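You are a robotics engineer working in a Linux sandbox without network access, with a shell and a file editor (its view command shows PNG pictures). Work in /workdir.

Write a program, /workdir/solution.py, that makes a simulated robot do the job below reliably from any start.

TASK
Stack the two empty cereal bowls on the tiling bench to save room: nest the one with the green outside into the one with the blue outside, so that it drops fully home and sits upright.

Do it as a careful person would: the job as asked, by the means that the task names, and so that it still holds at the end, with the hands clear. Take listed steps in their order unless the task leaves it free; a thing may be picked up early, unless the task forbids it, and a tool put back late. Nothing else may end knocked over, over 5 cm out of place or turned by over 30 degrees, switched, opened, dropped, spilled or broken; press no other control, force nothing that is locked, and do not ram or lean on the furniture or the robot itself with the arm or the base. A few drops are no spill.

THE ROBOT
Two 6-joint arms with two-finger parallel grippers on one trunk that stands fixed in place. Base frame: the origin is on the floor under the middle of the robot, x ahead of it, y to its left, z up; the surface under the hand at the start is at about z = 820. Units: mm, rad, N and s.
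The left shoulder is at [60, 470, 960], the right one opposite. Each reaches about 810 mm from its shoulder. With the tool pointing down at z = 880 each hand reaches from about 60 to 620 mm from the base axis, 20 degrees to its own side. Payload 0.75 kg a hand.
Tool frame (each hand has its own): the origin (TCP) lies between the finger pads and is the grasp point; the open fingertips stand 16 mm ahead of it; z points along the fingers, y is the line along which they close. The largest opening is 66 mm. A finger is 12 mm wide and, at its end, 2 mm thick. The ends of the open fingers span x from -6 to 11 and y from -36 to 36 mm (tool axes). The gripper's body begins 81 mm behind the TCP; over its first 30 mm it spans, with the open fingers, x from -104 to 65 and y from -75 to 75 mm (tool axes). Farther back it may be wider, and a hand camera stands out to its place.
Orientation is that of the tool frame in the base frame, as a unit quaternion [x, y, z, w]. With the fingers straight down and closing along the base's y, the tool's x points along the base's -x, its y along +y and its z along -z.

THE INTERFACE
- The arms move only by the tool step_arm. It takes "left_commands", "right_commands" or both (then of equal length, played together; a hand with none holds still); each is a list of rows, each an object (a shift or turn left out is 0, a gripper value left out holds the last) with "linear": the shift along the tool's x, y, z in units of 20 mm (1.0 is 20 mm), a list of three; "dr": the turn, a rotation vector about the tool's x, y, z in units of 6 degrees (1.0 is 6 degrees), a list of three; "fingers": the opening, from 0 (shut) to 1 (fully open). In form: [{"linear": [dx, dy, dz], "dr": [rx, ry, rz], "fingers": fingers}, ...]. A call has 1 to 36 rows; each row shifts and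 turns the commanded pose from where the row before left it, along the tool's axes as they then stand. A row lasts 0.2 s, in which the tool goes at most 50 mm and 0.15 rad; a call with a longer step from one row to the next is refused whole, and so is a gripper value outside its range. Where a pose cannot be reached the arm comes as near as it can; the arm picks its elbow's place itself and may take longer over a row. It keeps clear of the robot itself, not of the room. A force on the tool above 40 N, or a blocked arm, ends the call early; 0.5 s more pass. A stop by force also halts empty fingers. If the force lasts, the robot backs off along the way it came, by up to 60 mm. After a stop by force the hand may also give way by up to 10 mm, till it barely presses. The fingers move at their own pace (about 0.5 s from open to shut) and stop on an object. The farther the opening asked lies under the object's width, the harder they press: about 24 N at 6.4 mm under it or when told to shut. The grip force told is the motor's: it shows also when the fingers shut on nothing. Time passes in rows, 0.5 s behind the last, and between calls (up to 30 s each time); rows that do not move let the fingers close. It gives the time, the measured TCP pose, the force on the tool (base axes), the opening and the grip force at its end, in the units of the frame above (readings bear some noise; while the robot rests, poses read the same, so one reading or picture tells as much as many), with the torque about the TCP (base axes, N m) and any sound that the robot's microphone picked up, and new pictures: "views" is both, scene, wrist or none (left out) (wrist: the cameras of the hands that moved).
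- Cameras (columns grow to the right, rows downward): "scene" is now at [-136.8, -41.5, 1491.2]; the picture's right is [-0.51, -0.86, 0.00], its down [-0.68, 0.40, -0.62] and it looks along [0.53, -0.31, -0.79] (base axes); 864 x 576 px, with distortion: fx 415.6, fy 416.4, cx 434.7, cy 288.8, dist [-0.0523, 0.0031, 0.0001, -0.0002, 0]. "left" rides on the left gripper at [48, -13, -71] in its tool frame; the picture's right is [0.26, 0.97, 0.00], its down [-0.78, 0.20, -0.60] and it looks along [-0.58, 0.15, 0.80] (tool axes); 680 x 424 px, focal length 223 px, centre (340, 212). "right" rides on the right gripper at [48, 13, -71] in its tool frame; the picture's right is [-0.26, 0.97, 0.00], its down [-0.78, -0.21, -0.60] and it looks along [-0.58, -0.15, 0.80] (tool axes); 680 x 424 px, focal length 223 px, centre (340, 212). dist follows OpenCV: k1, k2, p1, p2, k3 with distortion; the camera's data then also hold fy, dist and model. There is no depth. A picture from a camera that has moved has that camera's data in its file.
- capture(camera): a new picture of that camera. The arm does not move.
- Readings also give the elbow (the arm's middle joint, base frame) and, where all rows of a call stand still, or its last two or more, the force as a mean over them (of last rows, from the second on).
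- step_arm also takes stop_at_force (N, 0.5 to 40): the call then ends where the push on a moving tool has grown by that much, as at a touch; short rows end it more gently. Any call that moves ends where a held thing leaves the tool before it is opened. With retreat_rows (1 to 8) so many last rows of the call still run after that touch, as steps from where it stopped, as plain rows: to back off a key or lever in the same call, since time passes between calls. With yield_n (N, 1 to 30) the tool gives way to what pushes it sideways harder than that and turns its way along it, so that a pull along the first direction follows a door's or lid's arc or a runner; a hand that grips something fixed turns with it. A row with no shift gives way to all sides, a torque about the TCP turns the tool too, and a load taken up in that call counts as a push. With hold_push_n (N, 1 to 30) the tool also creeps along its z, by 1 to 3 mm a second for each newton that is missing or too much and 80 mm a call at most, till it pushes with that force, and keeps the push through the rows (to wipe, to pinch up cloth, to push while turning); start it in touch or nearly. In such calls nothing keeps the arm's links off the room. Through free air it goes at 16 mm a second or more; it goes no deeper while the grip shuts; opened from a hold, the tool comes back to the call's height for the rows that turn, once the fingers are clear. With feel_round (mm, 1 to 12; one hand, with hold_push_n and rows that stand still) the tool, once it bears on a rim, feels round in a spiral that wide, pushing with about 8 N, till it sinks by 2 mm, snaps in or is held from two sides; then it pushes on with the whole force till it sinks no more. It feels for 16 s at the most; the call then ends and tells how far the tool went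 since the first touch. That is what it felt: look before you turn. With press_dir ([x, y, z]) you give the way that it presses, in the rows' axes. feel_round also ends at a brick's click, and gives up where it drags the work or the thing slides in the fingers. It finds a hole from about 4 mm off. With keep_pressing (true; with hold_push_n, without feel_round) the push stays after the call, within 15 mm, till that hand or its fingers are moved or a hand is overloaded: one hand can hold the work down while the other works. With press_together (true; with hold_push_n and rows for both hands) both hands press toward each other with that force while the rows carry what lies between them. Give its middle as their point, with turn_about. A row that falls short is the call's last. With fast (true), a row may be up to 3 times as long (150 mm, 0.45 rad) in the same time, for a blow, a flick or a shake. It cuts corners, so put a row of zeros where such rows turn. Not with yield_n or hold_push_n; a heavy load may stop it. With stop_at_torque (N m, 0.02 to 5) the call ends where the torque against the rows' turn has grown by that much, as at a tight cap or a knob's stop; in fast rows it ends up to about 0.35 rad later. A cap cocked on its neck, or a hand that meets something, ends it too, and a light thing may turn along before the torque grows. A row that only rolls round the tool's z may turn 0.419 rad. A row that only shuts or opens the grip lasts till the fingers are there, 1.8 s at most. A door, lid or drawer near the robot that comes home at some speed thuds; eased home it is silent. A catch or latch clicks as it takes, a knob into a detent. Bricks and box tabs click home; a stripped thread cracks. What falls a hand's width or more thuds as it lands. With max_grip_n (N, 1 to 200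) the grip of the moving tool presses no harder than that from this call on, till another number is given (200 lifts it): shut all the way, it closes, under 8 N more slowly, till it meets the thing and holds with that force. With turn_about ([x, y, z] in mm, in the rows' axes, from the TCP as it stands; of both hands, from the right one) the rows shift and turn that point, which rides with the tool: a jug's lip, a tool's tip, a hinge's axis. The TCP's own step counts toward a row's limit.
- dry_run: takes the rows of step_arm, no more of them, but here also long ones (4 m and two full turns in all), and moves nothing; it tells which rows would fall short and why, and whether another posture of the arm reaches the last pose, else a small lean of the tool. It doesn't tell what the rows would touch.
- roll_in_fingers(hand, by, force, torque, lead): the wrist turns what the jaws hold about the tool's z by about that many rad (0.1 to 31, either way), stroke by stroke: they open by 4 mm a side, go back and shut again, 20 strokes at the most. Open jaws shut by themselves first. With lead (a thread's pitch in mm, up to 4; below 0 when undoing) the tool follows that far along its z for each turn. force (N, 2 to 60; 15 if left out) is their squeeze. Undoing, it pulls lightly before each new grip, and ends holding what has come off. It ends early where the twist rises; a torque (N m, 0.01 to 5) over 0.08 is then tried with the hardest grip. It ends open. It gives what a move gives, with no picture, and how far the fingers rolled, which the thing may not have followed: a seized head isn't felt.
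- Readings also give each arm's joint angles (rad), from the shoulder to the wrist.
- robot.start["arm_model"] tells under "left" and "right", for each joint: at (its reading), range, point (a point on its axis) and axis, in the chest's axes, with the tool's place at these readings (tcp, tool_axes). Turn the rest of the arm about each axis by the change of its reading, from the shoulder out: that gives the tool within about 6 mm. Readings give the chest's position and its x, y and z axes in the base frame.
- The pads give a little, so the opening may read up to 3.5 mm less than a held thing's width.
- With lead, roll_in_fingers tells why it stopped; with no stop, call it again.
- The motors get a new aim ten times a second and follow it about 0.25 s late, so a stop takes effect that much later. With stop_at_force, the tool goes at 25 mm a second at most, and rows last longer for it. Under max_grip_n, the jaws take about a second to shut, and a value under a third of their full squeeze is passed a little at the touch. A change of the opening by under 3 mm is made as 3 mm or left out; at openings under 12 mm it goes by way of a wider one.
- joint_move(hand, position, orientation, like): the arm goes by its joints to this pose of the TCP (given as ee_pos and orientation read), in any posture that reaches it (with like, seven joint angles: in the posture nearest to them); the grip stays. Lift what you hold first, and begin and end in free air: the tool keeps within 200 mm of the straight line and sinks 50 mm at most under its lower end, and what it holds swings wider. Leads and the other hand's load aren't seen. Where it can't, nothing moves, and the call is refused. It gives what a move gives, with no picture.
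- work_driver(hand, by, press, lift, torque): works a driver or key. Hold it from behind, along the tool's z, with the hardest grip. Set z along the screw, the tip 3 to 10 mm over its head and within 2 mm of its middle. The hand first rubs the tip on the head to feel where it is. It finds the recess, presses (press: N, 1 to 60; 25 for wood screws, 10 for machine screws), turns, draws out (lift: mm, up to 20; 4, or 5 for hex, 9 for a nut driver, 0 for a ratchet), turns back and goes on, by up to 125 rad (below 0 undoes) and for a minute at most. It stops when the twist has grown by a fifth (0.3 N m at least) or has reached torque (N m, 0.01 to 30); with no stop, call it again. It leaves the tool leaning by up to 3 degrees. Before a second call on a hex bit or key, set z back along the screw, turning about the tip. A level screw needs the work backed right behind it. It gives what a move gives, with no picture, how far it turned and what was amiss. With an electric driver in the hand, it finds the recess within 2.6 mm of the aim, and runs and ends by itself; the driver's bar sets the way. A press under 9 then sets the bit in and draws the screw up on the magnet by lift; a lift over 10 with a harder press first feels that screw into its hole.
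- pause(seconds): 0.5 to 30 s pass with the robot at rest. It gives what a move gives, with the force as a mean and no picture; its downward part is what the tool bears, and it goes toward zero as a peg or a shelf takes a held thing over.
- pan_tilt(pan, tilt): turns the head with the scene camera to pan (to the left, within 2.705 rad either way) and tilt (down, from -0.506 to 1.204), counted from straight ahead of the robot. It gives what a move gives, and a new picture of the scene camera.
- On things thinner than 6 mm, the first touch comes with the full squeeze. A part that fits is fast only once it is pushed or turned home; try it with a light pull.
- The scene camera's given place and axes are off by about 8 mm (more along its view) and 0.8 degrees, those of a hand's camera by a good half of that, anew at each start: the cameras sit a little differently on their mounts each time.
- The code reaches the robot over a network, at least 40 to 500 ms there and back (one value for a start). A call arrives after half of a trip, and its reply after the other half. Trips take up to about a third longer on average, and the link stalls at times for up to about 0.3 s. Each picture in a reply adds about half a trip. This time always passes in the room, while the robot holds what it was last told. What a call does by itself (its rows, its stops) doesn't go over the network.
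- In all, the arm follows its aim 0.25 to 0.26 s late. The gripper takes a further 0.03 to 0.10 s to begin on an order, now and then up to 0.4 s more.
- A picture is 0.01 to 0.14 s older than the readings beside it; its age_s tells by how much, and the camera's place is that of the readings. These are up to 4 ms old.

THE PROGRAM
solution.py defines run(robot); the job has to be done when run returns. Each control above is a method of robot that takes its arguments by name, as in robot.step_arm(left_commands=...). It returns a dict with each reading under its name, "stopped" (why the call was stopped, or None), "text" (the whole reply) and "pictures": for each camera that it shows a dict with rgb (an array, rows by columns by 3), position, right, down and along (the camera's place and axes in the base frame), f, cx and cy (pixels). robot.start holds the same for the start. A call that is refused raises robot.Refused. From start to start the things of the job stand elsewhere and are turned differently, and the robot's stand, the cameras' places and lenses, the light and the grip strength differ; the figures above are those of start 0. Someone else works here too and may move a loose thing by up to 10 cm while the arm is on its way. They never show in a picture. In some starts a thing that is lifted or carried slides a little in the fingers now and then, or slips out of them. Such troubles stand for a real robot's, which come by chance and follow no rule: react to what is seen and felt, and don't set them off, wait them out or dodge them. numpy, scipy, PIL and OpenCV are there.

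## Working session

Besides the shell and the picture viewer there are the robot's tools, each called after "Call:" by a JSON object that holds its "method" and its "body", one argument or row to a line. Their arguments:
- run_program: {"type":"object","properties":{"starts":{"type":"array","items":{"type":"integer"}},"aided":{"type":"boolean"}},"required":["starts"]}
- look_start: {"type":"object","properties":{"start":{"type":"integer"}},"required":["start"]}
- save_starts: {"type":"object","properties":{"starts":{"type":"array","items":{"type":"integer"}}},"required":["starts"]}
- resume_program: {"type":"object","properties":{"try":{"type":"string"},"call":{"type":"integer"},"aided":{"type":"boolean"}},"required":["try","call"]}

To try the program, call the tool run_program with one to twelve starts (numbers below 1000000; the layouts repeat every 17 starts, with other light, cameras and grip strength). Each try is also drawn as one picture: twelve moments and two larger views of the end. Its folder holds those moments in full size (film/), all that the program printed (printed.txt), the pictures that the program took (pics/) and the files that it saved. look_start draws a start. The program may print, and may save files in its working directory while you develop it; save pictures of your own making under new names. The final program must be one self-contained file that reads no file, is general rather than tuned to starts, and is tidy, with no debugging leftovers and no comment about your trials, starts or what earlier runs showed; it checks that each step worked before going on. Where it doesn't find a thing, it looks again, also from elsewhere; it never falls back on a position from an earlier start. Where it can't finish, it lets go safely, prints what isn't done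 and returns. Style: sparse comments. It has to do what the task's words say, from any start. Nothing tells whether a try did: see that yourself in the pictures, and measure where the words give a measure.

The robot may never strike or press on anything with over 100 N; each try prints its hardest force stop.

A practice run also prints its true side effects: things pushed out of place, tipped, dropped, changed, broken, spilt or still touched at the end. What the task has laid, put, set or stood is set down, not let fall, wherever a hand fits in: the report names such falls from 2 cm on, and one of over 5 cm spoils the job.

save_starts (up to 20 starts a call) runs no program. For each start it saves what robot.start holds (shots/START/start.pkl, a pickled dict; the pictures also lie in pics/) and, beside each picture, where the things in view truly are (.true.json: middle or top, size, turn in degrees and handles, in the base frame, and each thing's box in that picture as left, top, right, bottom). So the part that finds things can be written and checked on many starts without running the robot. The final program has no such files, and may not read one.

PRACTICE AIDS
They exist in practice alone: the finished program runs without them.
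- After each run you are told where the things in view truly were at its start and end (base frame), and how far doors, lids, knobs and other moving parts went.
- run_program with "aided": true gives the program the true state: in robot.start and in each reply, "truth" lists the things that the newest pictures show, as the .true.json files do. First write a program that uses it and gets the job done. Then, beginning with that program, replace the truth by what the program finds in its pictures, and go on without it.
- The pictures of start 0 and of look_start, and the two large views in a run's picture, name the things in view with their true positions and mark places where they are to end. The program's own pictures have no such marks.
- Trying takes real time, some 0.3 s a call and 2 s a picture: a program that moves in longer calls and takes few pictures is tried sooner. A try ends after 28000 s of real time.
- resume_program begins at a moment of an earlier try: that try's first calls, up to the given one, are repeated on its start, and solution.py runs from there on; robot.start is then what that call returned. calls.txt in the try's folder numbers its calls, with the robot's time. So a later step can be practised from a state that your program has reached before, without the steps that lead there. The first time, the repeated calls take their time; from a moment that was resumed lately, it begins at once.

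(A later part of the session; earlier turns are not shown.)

Call:
{"method": "run_program", "body": {
  "starts": [113,114,115,120,125,129]
}}

```text
start 113: the program ran to its end; ended at 81 s after 41 calls; force stops 0; side effects: none; picture: runs/021_start113/film.png
truly, at the start (base frame, mm): cereal bowl middle [347.0, -140.0, 854.0], turned 91.0 degrees; cereal bowl top [452.0, 109.0, 828.0], turned -73.0 degrees; cereal bowl middle [452.0, 109.0, 854.0], turned -73.0 degrees; grout sponge middle [620.0, -25.0, 840.0]; contour gauge finger 20 middle [644.0, 111.0, 830.0], slid to -0.0 (shut -36.0, open 36.0); contour gauge finger 19 middle [644.0, 118.0, 830.0], slid to -0.0 (shut -36.0, open 36.0); contour gauge finger 18 middle [645.0, 124.0, 830.0], slid to -0.0 (shut -36.0, open 36.0); contour gauge finger 17 middle [646.0, 130.0, 830.0], slid to -0.0 (shut -36.0, open 36.0); contour gauge finger 16 middle [646.0, 136.0, 830.0], slid to -0.0 (shut -36.0, open 36.0); contour gauge finger 15 middle [647.0, 142.0, 830.0], slid to -0.0 (shut -36.0, open 36.0); contour gauge finger 14 middle [648.0, 148.0, 830.0], slid to -0.0 (shut -36.0, open 36.0); contour gauge finger 13 middle [648.0, 155.0, 830.0], slid to -0.0 (shut -36.0, open 36.0); contour gauge finger 12 middle [649.0, 161.0, 830.0], slid to -0.0 (shut -36.0, open 36.0); contour gauge finger 11 middle [650.0, 167.0, 830.0], slid to -0.0 (shut -36.0, open 36.0); contour gauge middle [650.0, 170.0, 830.0], turned -96.0 degrees; contour gauge finger 10 middle [650.0, 173.0, 830.0], slid to -0.0 (shut -36.0, open 36.0)
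truly, at the end (base frame, mm): cereal bowl middle [451.0, 110.0, 879.0], turned 115.0 degrees; cereal bowl top [452.0, 109.0, 828.0], turned -73.0 degrees; tile cutter scoring handle middle [675.0, -490.0, 1051.0], slid to -0.0 (shut 0.0, open 4.0); tile cutter carriage middle [675.0, -490.0, 960.0], slid to 0.0 (shut 0.0, open 205.0); carpenter pencil middle [590.0, -309.0, 824.0], turned -96.0 degrees; cereal bowl middle [452.0, 109.0, 854.0], turned -73.0 degrees; rubbing stone middle [620.0, 350.0, 832.0], turned -170.0 degrees
truly, parts that move: contour gauge finger 20 slides from -36 (shut) to 36 (open) mm: -0 at the start, -0 to -0 on the way, -0 at the end; contour gauge finger 19 slides from -36 (shut) to 36 (open) mm: -0 at the start, -0 to -0 on the way, -0 at the end; contour gauge finger 18 slides from -36 (shut) to 36 (open) mm: -0 at the start, -0 to -0 on the way, -0 at the end; contour gauge finger 17 slides from -36 (shut) to 36 (open) mm: -0 at the start, -0 to -0 on the way, -0 at the end; contour gauge finger 16 slides from -36 (shut) to 36 (open) mm: -0 at the start, -0 to -0 on the way, -0 at the end; contour gauge finger 15 slides from -36 (shut) to 36 (open) mm: -0 at the start, -0 to -0 on the way, -0 at the end; contour gauge finger 14 slides from -36 (shut) to 36 (open) mm: -0 at the start, -0 to -0 on the way, -0 at the end; contour gauge finger 13 slides from -36 (shut) to 36 (open) mm: -0 at the start, -0 to -0 on the way, -0 at the end
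Done: the green bowl sits level and fully home in the blue one.

start 114: the program ran to its end; ended at 118 s after 83 calls; force stops 0; side effects: none; picture: runs/021_start114/film.png
truly, at the start (base frame, mm): cereal bowl middle [401.0, -250.0, 854.0], turned 48.0 degrees; cereal bowl top [418.0, 136.0, 828.0], turned 65.0 degrees; cereal bowl middle [418.0, 136.0, 854.0], turned 65.0 degrees; carpenter pencil middle [590.0, -309.0, 824.0], turned -96.0 degrees; tile cutter scoring handle middle [675.0, -490.0, 1051.0], slid to -0.0 (shut 0.0, open 4.0); tile cutter carriage middle [675.0, -490.0, 960.0], slid to 0.0 (shut 0.0, open 205.0); grout sponge middle [620.0, -25.0, 840.0]; wall tile middle [690.0, -190.0, 824.0], turned -89.0 degrees; contour gauge finger 20 middle [644.0, 111.0, 830.0], slid to -0.0 (shut -36.0, open 36.0); contour gauge finger 19 middle [645.0, 117.0, 830.0], slid to -0.0 (shut -36.0, open 36.0); contour gauge finger 18 middle [645.0, 123.0, 830.0], slid to -0.0 (shut -36.0, open 36.0); contour gauge finger 17 middle [646.0, 130.0, 830.0], slid to -0.0 (shut -36.0, open 36.0); contour gauge finger 16 middle [646.0, 136.0, 830.0], slid to -0.0 (shut -36.0, open 36.0); contour gauge finger 15 middle [647.0, 142.0, 830.0], slid to -0.0 (shut -36.0, open 36.0); contour gauge finger 14 middle [648.0, 148.0, 830.0], slid to -0.0 (shut -36.0, open 36.0); contour gauge finger 13 middle [648.0, 154.0, 830.0], slid to -0.0 (shut -36.0, open 36.0)
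truly, at the end (base frame, mm): cereal bowl middle [421.0, 133.0, 879.0], turned 84.0 degrees; cereal bowl top [419.0, 136.0, 828.0], turned 63.0 degrees; cereal bowl middle [419.0, 136.0, 854.0], turned 63.0 degrees; tile cutter scoring handle middle [675.0, -490.0, 1051.0], slid to -0.0 (shut 0.0, open 4.0); tile cutter carriage middle [675.0, -490.0, 960.0], slid to 0.0 (shut 0.0, open 205.0); carpenter pencil middle [590.0, -309.0, 824.0], turned -96.0 degrees; rubbing stone middle [620.0, 350.0, 832.0], turned -170.0 degrees
truly, parts that move: tile cutter scoring handle slides from 0 (shut) to 4 (open) mm: -0 at the start, -0 to -0 on the way, -0 at the end; tile cutter carriage slides from 0 (shut) to 205 (open) mm: 0 at the start, 0 to 0 on the way, 0 at the end; contour gauge finger 20 slides from -36 (shut) to 36 (open) mm: -0 at the start, -0 to -0 on the way, -0 at the end; contour gauge finger 19 slides from -36 (shut) to 36 (open) mm: -0 at the start, -0 to -0 on the way, -0 at the end; contour gauge finger 18 slides from -36 (shut) to 36 (open) mm: -0 at the start, -0 to -0 on the way, -0 at the end; contour gauge finger 17 slides from -36 (shut) to 36 (open) mm: -0 at the start, -0 to -0 on the way, -0 at the end; contour gauge finger 16 slides from -36 (shut) to 36 (open) mm: -0 at the start, -0 to -0 on the way, -0 at the end; contour gauge finger 15 slides from -36 (shut) to 36 (open) mm: -0 at the start, -0 to -0 on the way, -0 at the end
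Done: the green bowl sits level and fully home in the blue one.

start 115: the program ran to its end; ended at 115 s after 80 calls; force stops 0; side effects: none; picture: runs/021_start115/film.png
truly, at the start (base frame, mm): cereal bowl middle [412.0, -162.0, 854.0], turned 170.0 degrees; cereal bowl top [540.0, 122.0, 828.0], turned -179.0 degrees; cereal bowl middle [540.0, 122.0, 854.0], turned -179.0 degrees; grout sponge middle [670.0, -25.0, 840.0]; contour gauge finger 19 middle [694.0, 118.0, 830.0], slid to -0.0 (shut -36.0, open 36.0); contour gauge middle [700.0, 170.0, 830.0], turned -96.0 degrees; contour gauge finger 7 middle [702.0, 192.0, 830.0], slid to -0.0 (shut -36.0, open 36.0); contour gauge finger 6 middle [703.0, 198.0, 830.0], slid to -0.0 (shut -36.0, open 36.0); contour gauge finger 5 middle [704.0, 204.0, 830.0], slid to -0.0 (shut -36.0, open 36.0); contour gauge finger 4 middle [704.0, 210.0, 830.0], slid to -0.0 (shut -36.0, open 36.0); contour gauge finger 3 middle [705.0, 216.0, 830.0], slid to -0.0 (shut -36.0, open 36.0); contour gauge finger 2 middle [706.0, 222.0, 830.0], slid to -0.0 (shut -36.0, open 36.0); contour gauge finger 1 middle [706.0, 229.0, 830.0], slid to -0.0 (shut -36.0, open 36.0)
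truly, at the end (base frame, mm): cereal bowl middle [539.0, 123.0, 879.0], turned -160.0 degrees; cereal bowl top [540.0, 122.0, 828.0], turned -179.0 degrees; tile cutter scoring handle middle [725.0, -490.0, 1051.0], slid to -0.0 (shut 0.0, open 4.0)
truly, parts that move: contour gauge finger 19 slides from -36 (shut) to 36 (open) mm: -0 at the start, -0 to -0 on the way, -0 at the end; contour gauge finger 7 slides from -36 (shut) to 36 (open) mm: -0 at the start, -0 to -0 on the way, -0 at the end; contour gauge finger 6 slides from -36 (shut) to 36 (open) mm: -0 at the start, -0 to -0 on the way, -0 at the end; contour gauge finger 5 slides from -36 (shut) to 36 (open) mm: -0 at the start, -0 to -0 on the way, -0 at the end; contour gauge finger 4 slides from -36 (shut) to 36 (open) mm: -0 at the start, -0 to -0 on the way, -0 at the end; contour gauge finger 3 slides from -36 (shut) to 36 (open) mm: -0 at the start, -0 to -0 on the way, -0 at the end; contour gauge finger 2 slides from -36 (shut) to 36 (open) mm: -0 at the start, -0 to -0 on the way, -0 at the end; contour gauge finger 1 slides from -36 (shut) to 36 (open) mm: -0 at the start, -0 to -0 on the way, -0 at the end
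Done: the green bowl sits level and fully home in the blue one.

start 120: the program ran to its end; ended at 71 s after 41 calls; force stops 0; side effects: none; picture: runs/021_start120/film.png
truly, at the start (base frame, mm): cereal bowl middle [351.0, -106.0, 854.0], turned 76.0 degrees; cereal bowl top [452.0, 111.0, 828.0], turned 175.0 degrees; cereal bowl middle [452.0, 111.0, 854.0], turned 175.0 degrees; carpenter pencil middle [590.0, -259.0, 824.0], turned -96.0 degrees; grout sponge middle [620.0, 25.0, 840.0]; contour gauge finger 20 middle [644.0, 161.0, 830.0], slid to -0.0 (shut -36.0, open 36.0); contour gauge finger 19 middle [645.0, 167.0, 830.0], slid to -0.0 (shut -36.0, open 36.0); contour gauge finger 18 middle [645.0, 173.0, 830.0], slid to -0.0 (shut -36.0, open 36.0); contour gauge finger 17 middle [646.0, 180.0, 830.0], slid to -0.0 (shut -36.0, open 36.0); contour gauge finger 16 middle [647.0, 186.0, 830.0], slid to -0.0 (shut -36.0, open 36.0); contour gauge finger 15 middle [647.0, 192.0, 830.0], slid to -0.0 (shut -36.0, open 36.0); contour gauge finger 14 middle [648.0, 198.0, 830.0], slid to -0.0 (shut -36.0, open 36.0); contour gauge finger 13 middle [648.0, 204.0, 830.0], slid to -0.0 (shut -36.0, open 36.0); tile cutter scoring handle middle [675.0, -440.0, 1051.0], slid to -0.0 (shut 0.0, open 4.0); contour gauge finger 12 middle [649.0, 210.0, 830.0], slid to -0.0 (shut -36.0, open 36.0); contour gauge finger 11 middle [650.0, 217.0, 830.0], slid to -0.0 (shut -36.0, open 36.0)
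truly, at the end (base frame, mm): cereal bowl middle [449.0, 112.0, 879.0], turned 95.0 degrees; cereal bowl top [452.0, 111.0, 828.0], turned 175.0 degrees; tile cutter scoring handle middle [675.0, -440.0, 1051.0], slid to -0.0 (shut 0.0, open 4.0); tile cutter carriage middle [675.0, -440.0, 960.0], slid to 0.0 (shut 0.0, open 205.0); cereal bowl middle [452.0, 111.0, 854.0], turned 175.0 degrees; rubbing stone middle [620.0, 400.0, 832.0], turned -170.0 degrees; carpenter pencil middle [590.0, -259.0, 824.0], turned -96.0 degrees
truly, parts that move: contour gauge finger 20 slides from -36 (shut) to 36 (open) mm: -0 at the start, -0 to -0 on the way, -0 at the end; contour gauge finger 19 slides from -36 (shut) to 36 (open) mm: -0 at the start, -0 to -0 on the way, -0 at the end; contour gauge finger 18 slides from -36 (shut) to 36 (open) mm: -0 at the start, -0 to -0 on the way, -0 at the end; contour gauge finger 17 slides from -36 (shut) to 36 (open) mm: -0 at the start, -0 to -0 on the way, -0 at the end; contour gauge finger 16 slides from -36 (shut) to 36 (open) mm: -0 at the start, -0 to -0 on the way, -0 at the end; contour gauge finger 15 slides from -36 (shut) to 36 (open) mm: -0 at the start, -0 to -0 on the way, -0 at the end; contour gauge finger 14 slides from -36 (shut) to 36 (open) mm: -0 at the start, -0 to -0 on the way, -0 at the end; contour gauge finger 13 slides from -36 (shut) to 36 (open) mm: -0 at the start, -0 to -0 on the way, -0 at the end
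Done: the green bowl sits level and fully home in the blue one.

start 125: the program ran to its end; ended at 180 s after 118 calls; force stops 0; side effects: none; picture: runs/021_start125/film.png
truly, at the start (base frame, mm): cereal bowl middle [437.0, -154.0, 854.0], turned -45.0 degrees; cereal bowl top [433.0, 168.0, 828.0], turned 0.0 degrees; cereal bowl middle [433.0, 168.0, 854.0], turned 0.0 degrees; grout sponge middle [670.0, -25.0, 840.0]; contour gauge finger 20 middle [694.0, 111.0, 830.0], slid to -0.0 (shut -36.0, open 36.0); contour gauge finger 19 middle [695.0, 117.0, 830.0], slid to -0.0 (shut -36.0, open 36.0); contour gauge finger 18 middle [695.0, 123.0, 830.0], slid to -0.0 (shut -36.0, open 36.0); contour gauge finger 17 middle [696.0, 130.0, 830.0], slid to -0.0 (shut -36.0, open 36.0); contour gauge finger 16 middle [696.0, 136.0, 830.0], slid to -0.0 (shut -36.0, open 36.0); contour gauge finger 15 middle [697.0, 142.0, 830.0], slid to -0.0 (shut -36.0, open 36.0); contour gauge finger 14 middle [698.0, 148.0, 830.0], slid to -0.0 (shut -36.0, open 36.0); contour gauge finger 13 middle [698.0, 154.0, 830.0], slid to -0.0 (shut -36.0, open 36.0); contour gauge finger 12 middle [699.0, 160.0, 830.0], slid to -0.0 (shut -36.0, open 36.0); contour gauge finger 11 middle [700.0, 167.0, 830.0], slid to -0.0 (shut -36.0, open 36.0); contour gauge middle [700.0, 170.0, 830.0], turned -96.0 degrees; contour gauge finger 10 middle [700.0, 173.0, 830.0], slid to -0.0 (shut -36.0, open 36.0)
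truly, at the end (base frame, mm): cereal bowl middle [432.0, 168.0, 879.0], turned -19.0 degrees; cereal bowl top [433.0, 168.0, 828.0], turned 0.0 degrees; cereal bowl middle [433.0, 168.0, 854.0], turned 0.0 degrees; tile cutter scoring handle middle [725.0, -490.0, 1051.0], slid to -0.0 (shut 0.0, open 4.0)
truly, parts that move: contour gauge finger 20 slides from -36 (shut) to 36 (open) mm: -0 at the start, -0 to -0 on the way, -0 at the end; contour gauge finger 19 slides from -36 (shut) to 36 (open) mm: -0 at the start, -0 to -0 on the way, -0 at the end; contour gauge finger 18 slides from -36 (shut) to 36 (open) mm: -0 at the start, -0 to -0 on the way, -0 at the end; contour gauge finger 17 slides from -36 (shut) to 36 (open) mm: -0 at the start, -0 to -0 on the way, -0 at the end; contour gauge finger 16 slides from -36 (shut) to 36 (open) mm: -0 at the start, -0 to -0 on the way, -0 at the end; contour gauge finger 15 slides from -36 (shut) to 36 (open) mm: -0 at the start, -0 to -0 on the way, -0 at the end; contour gauge finger 14 slides from -36 (shut) to 36 (open) mm: -0 at the start, -0 to -0 on the way, -0 at the end; contour gauge finger 13 slides from -36 (shut) to 36 (open) mm: -0 at the start, -0 to -0 on the way, -0 at the end
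Setback: the green bowl no longer sits well in the fingers.
Done: the green bowl sits level and fully home in the blue one.

start 129: the program ran to its end; ended at 64 s after 43 calls; force stops 0; side effects: none; picture: runs/021_start129/film.png
truly, at the start (base frame, mm): cereal bowl middle [453.0, -172.0, 854.0], turned 134.0 degrees; cereal bowl top [393.0, 89.0, 828.0], turned -12.0 degrees; cereal bowl middle [393.0, 89.0, 854.0], turned -12.0 degrees; carpenter pencil middle [590.0, -359.0, 824.0], turned -96.0 degrees; grout sponge middle [620.0, -75.0, 840.0]; wall tile middle [690.0, -240.0, 824.0], turned -89.0 degrees; contour gauge finger 20 middle [644.0, 61.0, 830.0], slid to -0.0 (shut -36.0, open 36.0); tile cutter scoring handle middle [675.0, -540.0, 1051.0], slid to -0.0 (shut 0.0, open 4.0); contour gauge finger 19 middle [645.0, 67.0, 830.0], slid to -0.0 (shut -36.0, open 36.0); contour gauge finger 18 middle [645.0, 73.0, 830.0], slid to -0.0 (shut -36.0, open 36.0); contour gauge finger 17 middle [646.0, 80.0, 830.0], slid to -0.0 (shut -36.0, open 36.0); contour gauge finger 16 middle [646.0, 86.0, 830.0], slid to -0.0 (shut -36.0, open 36.0); contour gauge finger 15 middle [647.0, 92.0, 830.0], slid to -0.0 (shut -36.0, open 36.0); tile cutter carriage middle [675.0, -540.0, 960.0], slid to 0.0 (shut 0.0, open 205.0); contour gauge finger 14 middle [648.0, 98.0, 830.0], slid to -0.0 (shut -36.0, open 36.0); contour gauge finger 13 middle [648.0, 104.0, 830.0], slid to -0.0 (shut -36.0, open 36.0)
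truly, at the end (base frame, mm): cereal bowl middle [393.0, 88.0, 879.0], turned 156.0 degrees; cereal bowl top [393.0, 89.0, 828.0], turned -12.0 degrees; tile cutter scoring handle middle [675.0, -540.0, 1051.0], slid to -0.0 (shut 0.0, open 4.0); carpenter pencil middle [590.0, -359.0, 824.0], turned -96.0 degrees; cereal bowl middle [393.0, 89.0, 854.0], turned -12.0 degrees; tile cutter carriage middle [675.0, -540.0, 960.0], slid to 0.0 (shut 0.0, open 205.0); rubbing stone middle [620.0, 300.0, 832.0], turned -170.0 degrees
truly, parts that move: contour gauge finger 20 slides from -36 (shut) to 36 (open) mm: -0 at the start, -0 to -0 on the way, -0 at the end; tile cutter scoring handle slides from 0 (shut) to 4 (open) mm: -0 at the start, -0 to -0 on the way, -0 at the end; contour gauge finger 19 slides from -36 (shut) to 36 (open) mm: -0 at the start, -0 to -0 on the way, -0 at the end; contour gauge finger 18 slides from -36 (shut) to 36 (open) mm: -0 at the start, -0 to -0 on the way, -0 at the end; contour gauge finger 17 slides from -36 (shut) to 36 (open) mm: -0 at the start, -0 to -0 on the way, -0 at the end; contour gauge finger 16 slides from -36 (shut) to 36 (open) mm: -0 at the start, -0 to -0 on the way, -0 at the end; contour gauge finger 15 slides from -36 (shut) to 36 (open) mm: -0 at the start, -0 to -0 on the way, -0 at the end; tile cutter carriage slides from 0 (shut) to 205 (open) mm: 0 at the start, 0 to 0 on the way, 0 at the end
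Done: the green bowl sits level and fully home in the blue one.
```

```bash
cd /workdir; python3 - <<'EOF'
import glob,cv2,numpy as np
ims=[]
for d in sorted(glob.glob('runs/02[01]_*')):
    f=sorted(glob.glob(d+'/pics/*scene*.png')+glob.glob(d+'/pics/*scene*.jpg'))[-1]
    im=cv2.resize(cv2.imread(f)[205:335,320:500],None,fx=1.8,fy=1.8,interpolation=cv2.INTER_CUBIC)
    cv2.putText(im,d.split('start')[1],(6,22),0,0.7,(0,0,255),2); ims.append(im)
cv2.imwrite('viz/ends.png',np.vstack([np.hstack(ims[k:k+4]) for k in range(0,12,4)]))
EOF
grep -c pan_tilt runs/02[01]_*/calls.txt | tr '\n' ' '; cmp solution.py dev/final_1.py && echo same
```

```text
runs/020_start101/calls.txt:2 runs/020_start102/calls.txt:3 runs/020_start104/calls.txt:4 runs/020_start105/calls.txt:2 runs/020_start106/calls.txt:3 runs/020_start109/calls.txt:3 runs/021_start113/calls.txt:2 runs/021_start114/calls.txt:3 runs/021_start115/calls.txt:3 runs/021_start120/calls.txt:2 runs/021_start125/calls.txt:4 runs/021_start129/calls.txt:2 same
```

View /workdir/viz/ends.png

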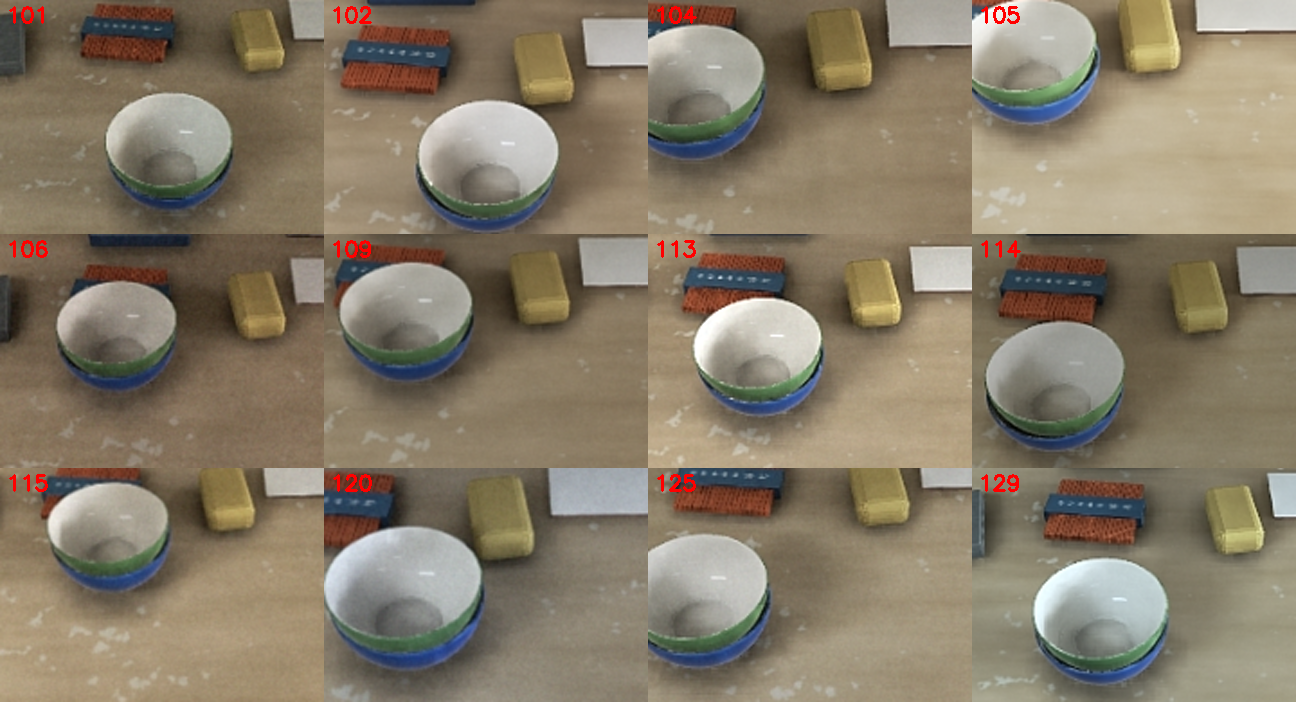

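View /workdir/runs/021_start125/film.png

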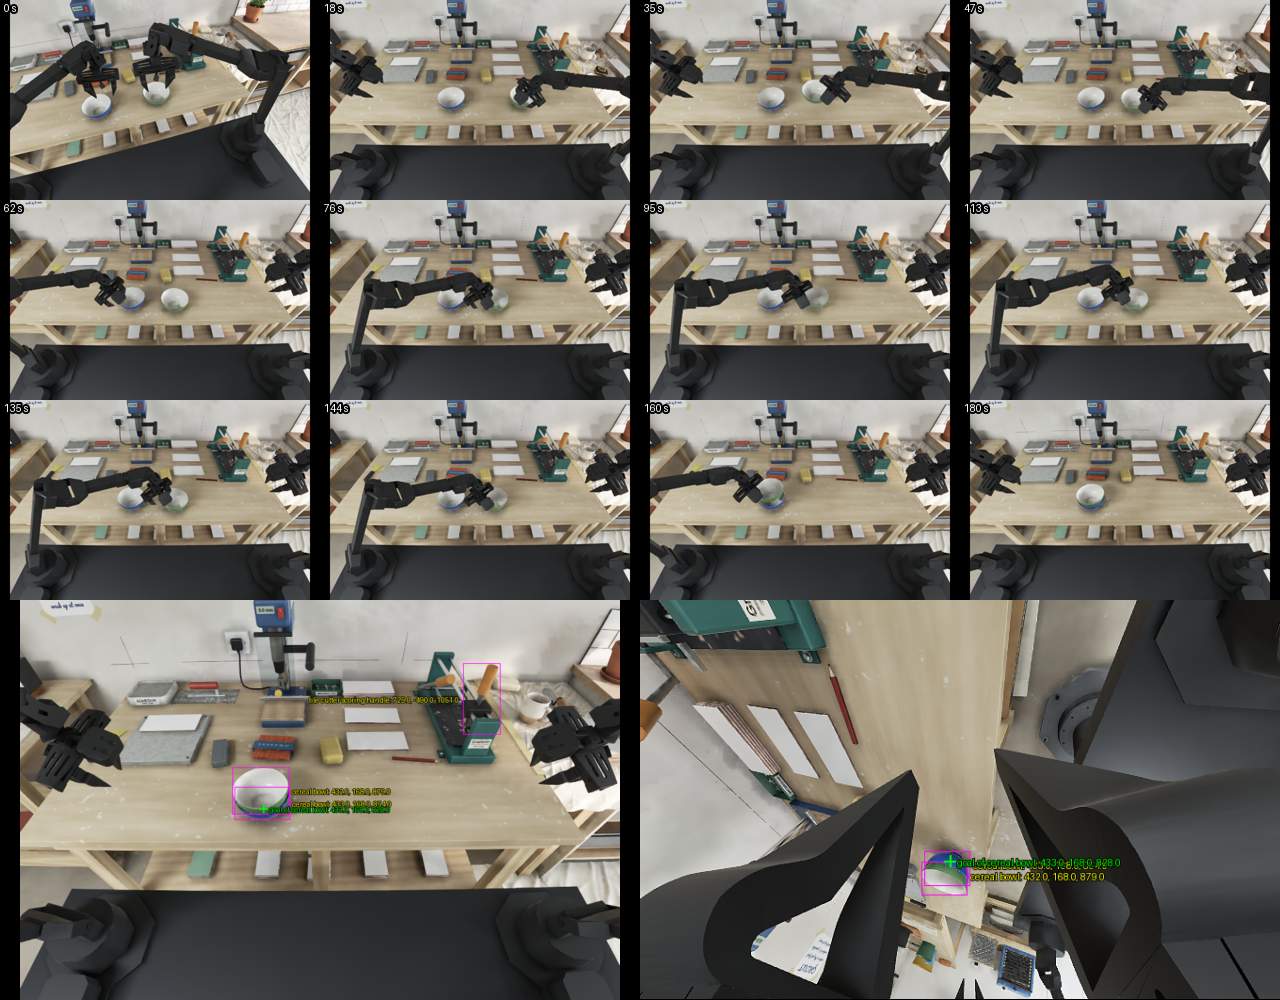

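Call:
{"method": "run_program", "body": {
  "starts": [107,110,111,116,117]
}}

```text
start 107: the program ran to its end; ended at 62 s after 38 calls; force stops 0; side effects: none; picture: runs/022_start107/film.png
truly, at the start (base frame, mm): cereal bowl middle [434.0, -157.0, 854.0], turned -156.0 degrees; cereal bowl top [448.0, 83.0, 828.0], turned 65.0 degrees; cereal bowl middle [448.0, 83.0, 854.0], turned 65.0 degrees; grout sponge middle [620.0, -25.0, 840.0]; carpenter pencil middle [590.0, -309.0, 824.0], turned -96.0 degrees; contour gauge finger 20 middle [644.0, 111.0, 830.0], slid to -0.0 (shut -36.0, open 36.0)
truly, at the end (base frame, mm): cereal bowl middle [447.0, 83.0, 879.0], turned -143.0 degrees; cereal bowl top [448.0, 83.0, 828.0], turned 65.0 degrees; tile cutter scoring handle middle [675.0, -490.0, 1051.0], slid to -0.0 (shut 0.0, open 4.0); tile cutter carriage middle [675.0, -490.0, 960.0], slid to 0.0 (shut 0.0, open 205.0); carpenter pencil middle [590.0, -309.0, 824.0], turned -96.0 degrees; rubbing stone middle [620.0, 350.0, 832.0], turned -170.0 degrees; cereal bowl middle [448.0, 83.0, 854.0], turned 65.0 degrees
truly, parts that move: contour gauge finger 20 slides from -36 (shut) to 36 (open) mm: -0 at the start, -0 to -0 on the way, -0 at the end; tile cutter scoring handle slides from 0 (shut) to 4 (open) mm: -0 at the start, -0 to -0 on the way, -0 at the end; tile cutter carriage slides from 0 (shut) to 205 (open) mm: 0 at the start, 0 to 0 on the way, 0 at the end; contour gauge finger 19 slides from -36 (shut) to 36 (open) mm: -0 at the start, -0 to -0 on the way, -0 at the end; contour gauge finger 18 slides from -36 (shut) to 36 (open) mm: -0 at the start, -0 to -0 on the way, -0 at the end; contour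 gauge finger 17 slides from -36 (shut) to 36 (open) mm: -0 at the start, -0 to -0 on the way, -0 at the end; contour gauge finger 16 slides from -36 (shut) to 36 (open) mm: -0 at the start, -0 to -0 on the way, -0 at the end; contour gauge finger 15 slides from -36 (shut) to 36 (open) mm: -0 at the start, -0 to -0 on the way, -0 at the end
Done: the green bowl sits level and fully home in the blue one.

start 110: the program ran to its end; ended at 117 s after 76 calls; force stops 0; side effects: none; picture: runs/022_start110/film.png
truly, at the start (base frame, mm): cereal bowl middle [388.0, -212.0, 854.0], turned -91.0 degrees; cereal bowl top [500.0, 86.0, 828.0], turned -44.0 degrees; cereal bowl middle [500.0, 86.0, 854.0], turned -44.0 degrees; carpenter pencil middle [640.0, -359.0, 824.0], turned -96.0 degrees; grout sponge middle [670.0, -75.0, 840.0]; wall tile middle [740.0, -240.0, 824.0], turned -89.0 degrees; tile cutter scoring handle middle [725.0, -540.0, 1051.0], slid to -0.0 (shut 0.0, open 4.0); tile cutter carriage middle [725.0, -540.0, 960.0], slid to 0.0 (shut 0.0, open 205.0); contour gauge finger 20 middle [694.0, 61.0, 830.0], slid to -0.0 (shut -36.0, open 36.0); contour gauge finger 19 middle [695.0, 67.0, 830.0], slid to -0.0 (shut -36.0, open 36.0); contour gauge finger 18 middle [695.0, 73.0, 830.0], slid to -0.0 (shut -36.0, open 36.0); contour gauge finger 17 middle [696.0, 80.0, 830.0], slid to -0.0 (shut -36.0, open 36.0); contour gauge finger 16 middle [696.0, 86.0, 830.0], slid to -0.0 (shut -36.0, open 36.0); contour gauge finger 15 middle [697.0, 92.0, 830.0], slid to -0.0 (shut -36.0, open 36.0); contour gauge finger 14 middle [698.0, 98.0, 830.0], slid to -0.0 (shut -36.0, open 36.0); contour gauge finger 13 middle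 [698.0, 104.0, 830.0], slid to -0.0 (shut -36.0, open 36.0)
truly, at the end (base frame, mm): cereal bowl middle [499.0, 87.0, 879.0], turned -54.0 degrees; cereal bowl top [500.0, 86.0, 828.0], turned -44.0 degrees
truly, parts that move: tile cutter scoring handle slides from 0 (shut) to 4 (open) mm: -0 at the start, -0 to -0 on the way, -0 at the end; tile cutter carriage slides from 0 (shut) to 205 (open) mm: 0 at the start, 0 to 0 on the way, 0 at the end; contour gauge finger 20 slides from -36 (shut) to 36 (open) mm: -0 at the start, -0 to -0 on the way, -0 at the end; contour gauge finger 19 slides from -36 (shut) to 36 (open) mm: -0 at the start, -0 to -0 on the way, -0 at the end; contour gauge finger 18 slides from -36 (shut) to 36 (open) mm: -0 at the start, -0 to -0 on the way, -0 at the end; contour gauge finger 17 slides from -36 (shut) to 36 (open) mm: -0 at the start, -0 to -0 on the way, -0 at the end; contour gauge finger 16 slides from -36 (shut) to 36 (open) mm: -0 at the start, -0 to -0 on the way, -0 at the end; contour gauge finger 15 slides from -36 (shut) to 36 (open) mm: -0 at the start, -0 to -0 on the way, -0 at the end
Done: the green bowl sits level and fully home in the blue one.

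start 111: the program ran to its end; ended at 63 s after 41 calls; force stops 0; side effects: none; picture: runs/022_start111/film.png
truly, at the start (base frame, mm): cereal bowl middle [416.0, -239.0, 854.0], turned 17.0 degrees; cereal bowl top [431.0, 88.0, 828.0], turned -142.0 degrees; cereal bowl middle [431.0, 88.0, 854.0], turned -142.0 degrees; carpenter pencil middle [590.0, -309.0, 824.0], turned -96.0 degrees; grout sponge middle [620.0, -25.0, 840.0]; tile cutter scoring handle middle [675.0, -490.0, 1051.0], slid to -0.0 (shut 0.0, open 4.0); contour gauge finger 20 middle [644.0, 111.0, 830.0], slid to -0.0 (shut -36.0, open 36.0); contour gauge finger 19 middle [645.0, 117.0, 830.0], slid to -0.0 (shut -36.0, open 36.0); contour gauge finger 18 middle [645.0, 123.0, 830.0], slid to -0.0 (shut -36.0, open 36.0); contour gauge finger 17 middle [646.0, 130.0, 830.0], slid to -0.0 (shut -36.0, open 36.0); contour gauge finger 16 middle [646.0, 136.0, 830.0], slid to -0.0 (shut -36.0, open 36.0); contour gauge finger 15 middle [647.0, 142.0, 830.0], slid to -0.0 (shut -36.0, open 36.0); tile cutter carriage middle [675.0, -490.0, 960.0], slid to 0.0 (shut 0.0, open 205.0); contour gauge finger 14 middle [648.0, 148.0, 830.0], slid to -0.0 (shut -36.0, open 36.0); contour gauge finger 13 middle [648.0, 154.0, 830.0], slid to -0.0 (shut -36.0, open 36.0); contour gauge finger 12 middle [649.0, 160.0, 830.0], slid to -0.0 (shut -36.0, open 36.0)
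truly, at the end (base frame, mm): cereal bowl middle [432.0, 88.0, 879.0], turned 38.0 degrees; cereal bowl top [431.0, 88.0, 828.0], turned -142.0 degrees; tile cutter scoring handle middle [675.0, -490.0, 1051.0], slid to -0.0 (shut 0.0, open 4.0); tile cutter carriage middle [675.0, -490.0, 960.0], slid to 0.0 (shut 0.0, open 205.0); carpenter pencil middle [590.0, -309.0, 824.0], turned -96.0 degrees; rubbing stone middle [620.0, 350.0, 832.0], turned -170.0 degrees; cereal bowl middle [431.0, 88.0, 854.0], turned -142.0 degrees
truly, parts that move: tile cutter scoring handle slides from 0 (shut) to 4 (open) mm: -0 at the start, -0 to -0 on the way, -0 at the end; contour gauge finger 20 slides from -36 (shut) to 36 (open) mm: -0 at the start, -0 to -0 on the way, -0 at the end; contour gauge finger 19 slides from -36 (shut) to 36 (open) mm: -0 at the start, -0 to -0 on the way, -0 at the end; contour gauge finger 18 slides from -36 (shut) to 36 (open) mm: -0 at the start, -0 to -0 on the way, -0 at the end; contour gauge finger 17 slides from -36 (shut) to 36 (open) mm: -0 at the start, -0 to -0 on the way, -0 at the end; contour gauge finger 16 slides from -36 (shut) to 36 (open) mm: -0 at the start, -0 to -0 on the way, -0 at the end; contour gauge finger 15 slides from -36 (shut) to 36 (open) mm: -0 at the start, -0 to -0 on the way, -0 at the end; tile cutter carriage slides from 0 (shut) to 205 (open) mm: 0 at the start, 0 to 0 on the way, 0 at the end
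Done: the green bowl sits level and fully home in the blue one.

start 116: the program ran to its end; ended at 60 s after 40 calls; force stops 0; side effects: none; picture: runs/022_start116/film.png
truly, at the start (base frame, mm): cereal bowl middle [395.0, -192.0, 854.0], turned 45.0 degrees; cereal bowl top [343.0, 35.0, 828.0], turned -94.0 degrees; cereal bowl middle [343.0, 35.0, 854.0], turned -94.0 degrees; carpenter pencil middle [540.0, -359.0, 824.0], turned -96.0 degrees; tile cutter scoring handle middle [625.0, -540.0, 1051.0], slid to -0.0 (shut 0.0, open 4.0); tile cutter carriage middle [625.0, -540.0, 960.0], slid to 0.0 (shut 0.0, open 205.0); grout sponge middle [570.0, -75.0, 840.0]; wall tile middle [640.0, -240.0, 824.0], turned -89.0 degrees; contour gauge finger 20 middle [594.0, 61.0, 830.0], slid to -0.0 (shut -36.0, open 36.0); contour gauge finger 19 middle [595.0, 67.0, 830.0], slid to -0.0 (shut -36.0, open 36.0); contour gauge finger 18 middle [595.0, 74.0, 830.0], slid to -0.0 (shut -36.0, open 36.0); tile cutter breaker lever middle [746.0, -466.0, 972.0], turned to -0.0 degrees (shut 0.0, open 12.0); contour gauge finger 17 middle [596.0, 80.0, 830.0], slid to -0.0 (shut -36.0, open 36.0); contour gauge finger 16 middle [596.0, 86.0, 830.0], slid to -0.0 (shut -36.0, open 36.0); contour gauge finger 15 middle [597.0, 92.0, 830.0], slid to -0.0 (shut -36.0, open 36.0); contour gauge finger 14 middle [598.0, 98.0, 830.0], slid to -0.0 (shut -36.0, open 36.0)
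truly, at the end (base frame, mm): cereal bowl middle [342.0, 34.0, 879.0], turned 65.0 degrees; cereal bowl top [343.0, 35.0, 828.0], turned -94.0 degrees; tile cutter scoring handle middle [625.0, -540.0, 1051.0], slid to -0.0 (shut 0.0, open 4.0); carpenter pencil middle [540.0, -359.0, 824.0], turned -96.0 degrees; tile cutter carriage middle [625.0, -540.0, 960.0], slid to 0.0 (shut 0.0, open 205.0); rubbing stone middle [570.0, 300.0, 832.0], turned -170.0 degrees; tile cutter scoring wheel middle [625.0, -540.0, 881.0], turned to 0.0 degrees (shut 0.0, open 360.0)
truly, parts that move: tile cutter scoring handle slides from 0 (shut) to 4 (open) mm: -0 at the start, -0 to -0 on the way, -0 at the end; tile cutter carriage slides from 0 (shut) to 205 (open) mm: 0 at the start, 0 to 0 on the way, 0 at the end; contour gauge finger 20 slides from -36 (shut) to 36 (open) mm: -0 at the start, -0 to -0 on the way, -0 at the end; contour gauge finger 19 slides from -36 (shut) to 36 (open) mm: -0 at the start, -0 to -0 on the way, -0 at the end; contour gauge finger 18 slides from -36 (shut) to 36 (open) mm: -0 at the start, -0 to -0 on the way, -0 at the end; tile cutter breaker lever turns from 0 (shut) to 12 (open) degrees: -0 at the start, -0 to -0 on the way, -0 at the end; contour gauge finger 17 slides from -36 (shut) to 36 (open) mm: -0 at the start, -0 to -0 on the way, -0 at the end; contour gauge finger 16 slides from -36 (shut) to 36 (open) mm: -0 at the start, -0 to -0 on the way, -0 at the end
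Done: the green bowl sits level and fully home in the blue one.

start 117: the program ran to its end; ended at 75 s after 41 calls; force stops 0; side effects: none; picture: runs/022_start117/film.png
truly, at the start (base frame, mm): cereal bowl middle [401.0, -12.0, 854.0], turned -22.0 degrees; cereal bowl top [491.0, 226.0, 828.0], turned -171.0 degrees; cereal bowl middle [491.0, 226.0, 854.0], turned -171.0 degrees; carpenter pencil middle [640.0, -259.0, 824.0], turned -96.0 degrees; grout sponge middle [670.0, 25.0, 840.0]
truly, at the end (base frame, mm): cereal bowl middle [490.0, 226.0, 879.0], turned 1.0 degrees; cereal bowl top [491.0, 226.0, 828.0], turned -171.0 degrees; cereal bowl middle [491.0, 226.0, 854.0], turned -171.0 degrees; tile cutter scoring handle middle [725.0, -440.0, 1051.0], slid to -0.0 (shut 0.0, open 4.0)
truly, parts that move: tile cutter scoring handle slides from 0 (shut) to 4 (open) mm: -0 at the start, -0 to -0 on the way, -0 at the end; contour gauge finger 6 slides from -36 (shut) to 36 (open) mm: -0 at the start, -0 to -0 on the way, -0 at the end; contour gauge finger 5 slides from -36 (shut) to 36 (open) mm: -0 at the start, -0 to -0 on the way, -0 at the end; contour gauge finger 7 slides from -36 (shut) to 36 (open) mm: -0 at the start, -0 to -0 on the way, -0 at the end; contour gauge finger 4 slides from -36 (shut) to 36 (open) mm: -0 at the start, -0 to -0 on the way, -0 at the end; contour gauge finger 8 slides from -36 (shut) to 36 (open) mm: -0 at the start, -0 to -0 on the way, -0 at the end; contour gauge finger 3 slides from -36 (shut) to 36 (open) mm: -0 at the start, -0 to -0 on the way, -0 at the end; contour gauge finger 9 slides from -36 (shut) to 36 (open) mm: -0 at the start, -0 to -0 on the way,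 -0 at the end
Done: the green bowl sits level and fully home in the blue one.
```

```bash
cd /workdir; python3 - <<'EOF'
import glob,cv2,numpy as np
ims=[]
for d in sorted(glob.glob('runs/022_*')):
    f=sorted(glob.glob(d+'/pics/*scene*.png')+glob.glob(d+'/pics/*scene*.jpg'))[-1]
    im=cv2.resize(cv2.imread(f)[195:365,280:480],None,fx=1.3,fy=1.3,interpolation=cv2.INTER_CUBIC)
    cv2.putText(im,d.split('start')[1],(6,22),0,0.7,(0,0,255),2); ims.append(im)
cv2.imwrite('viz/ends.png',np.hstack(ims))
EOF
cat runs/02[012]_*/printed.txt | sort | uniq -c; cmp solution.py runs/022_start117/solution.py && echo same; grep -ncE 'dbg|DEBUG|truth|pickle|open\(' solution.py
```

```text
     17 Done: the green bowl sits level and fully home in the blue one.
      1 Setback: the green bowl is not where it was.
      3 Setback: the green bowl no longer sits well in the fingers.
same
0
```

View /workdir/viz/ends.png

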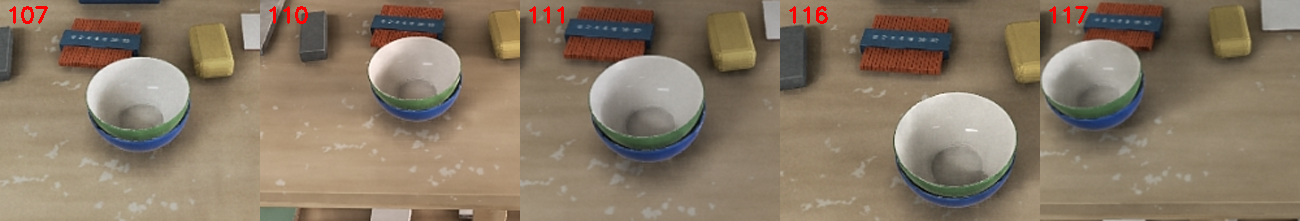

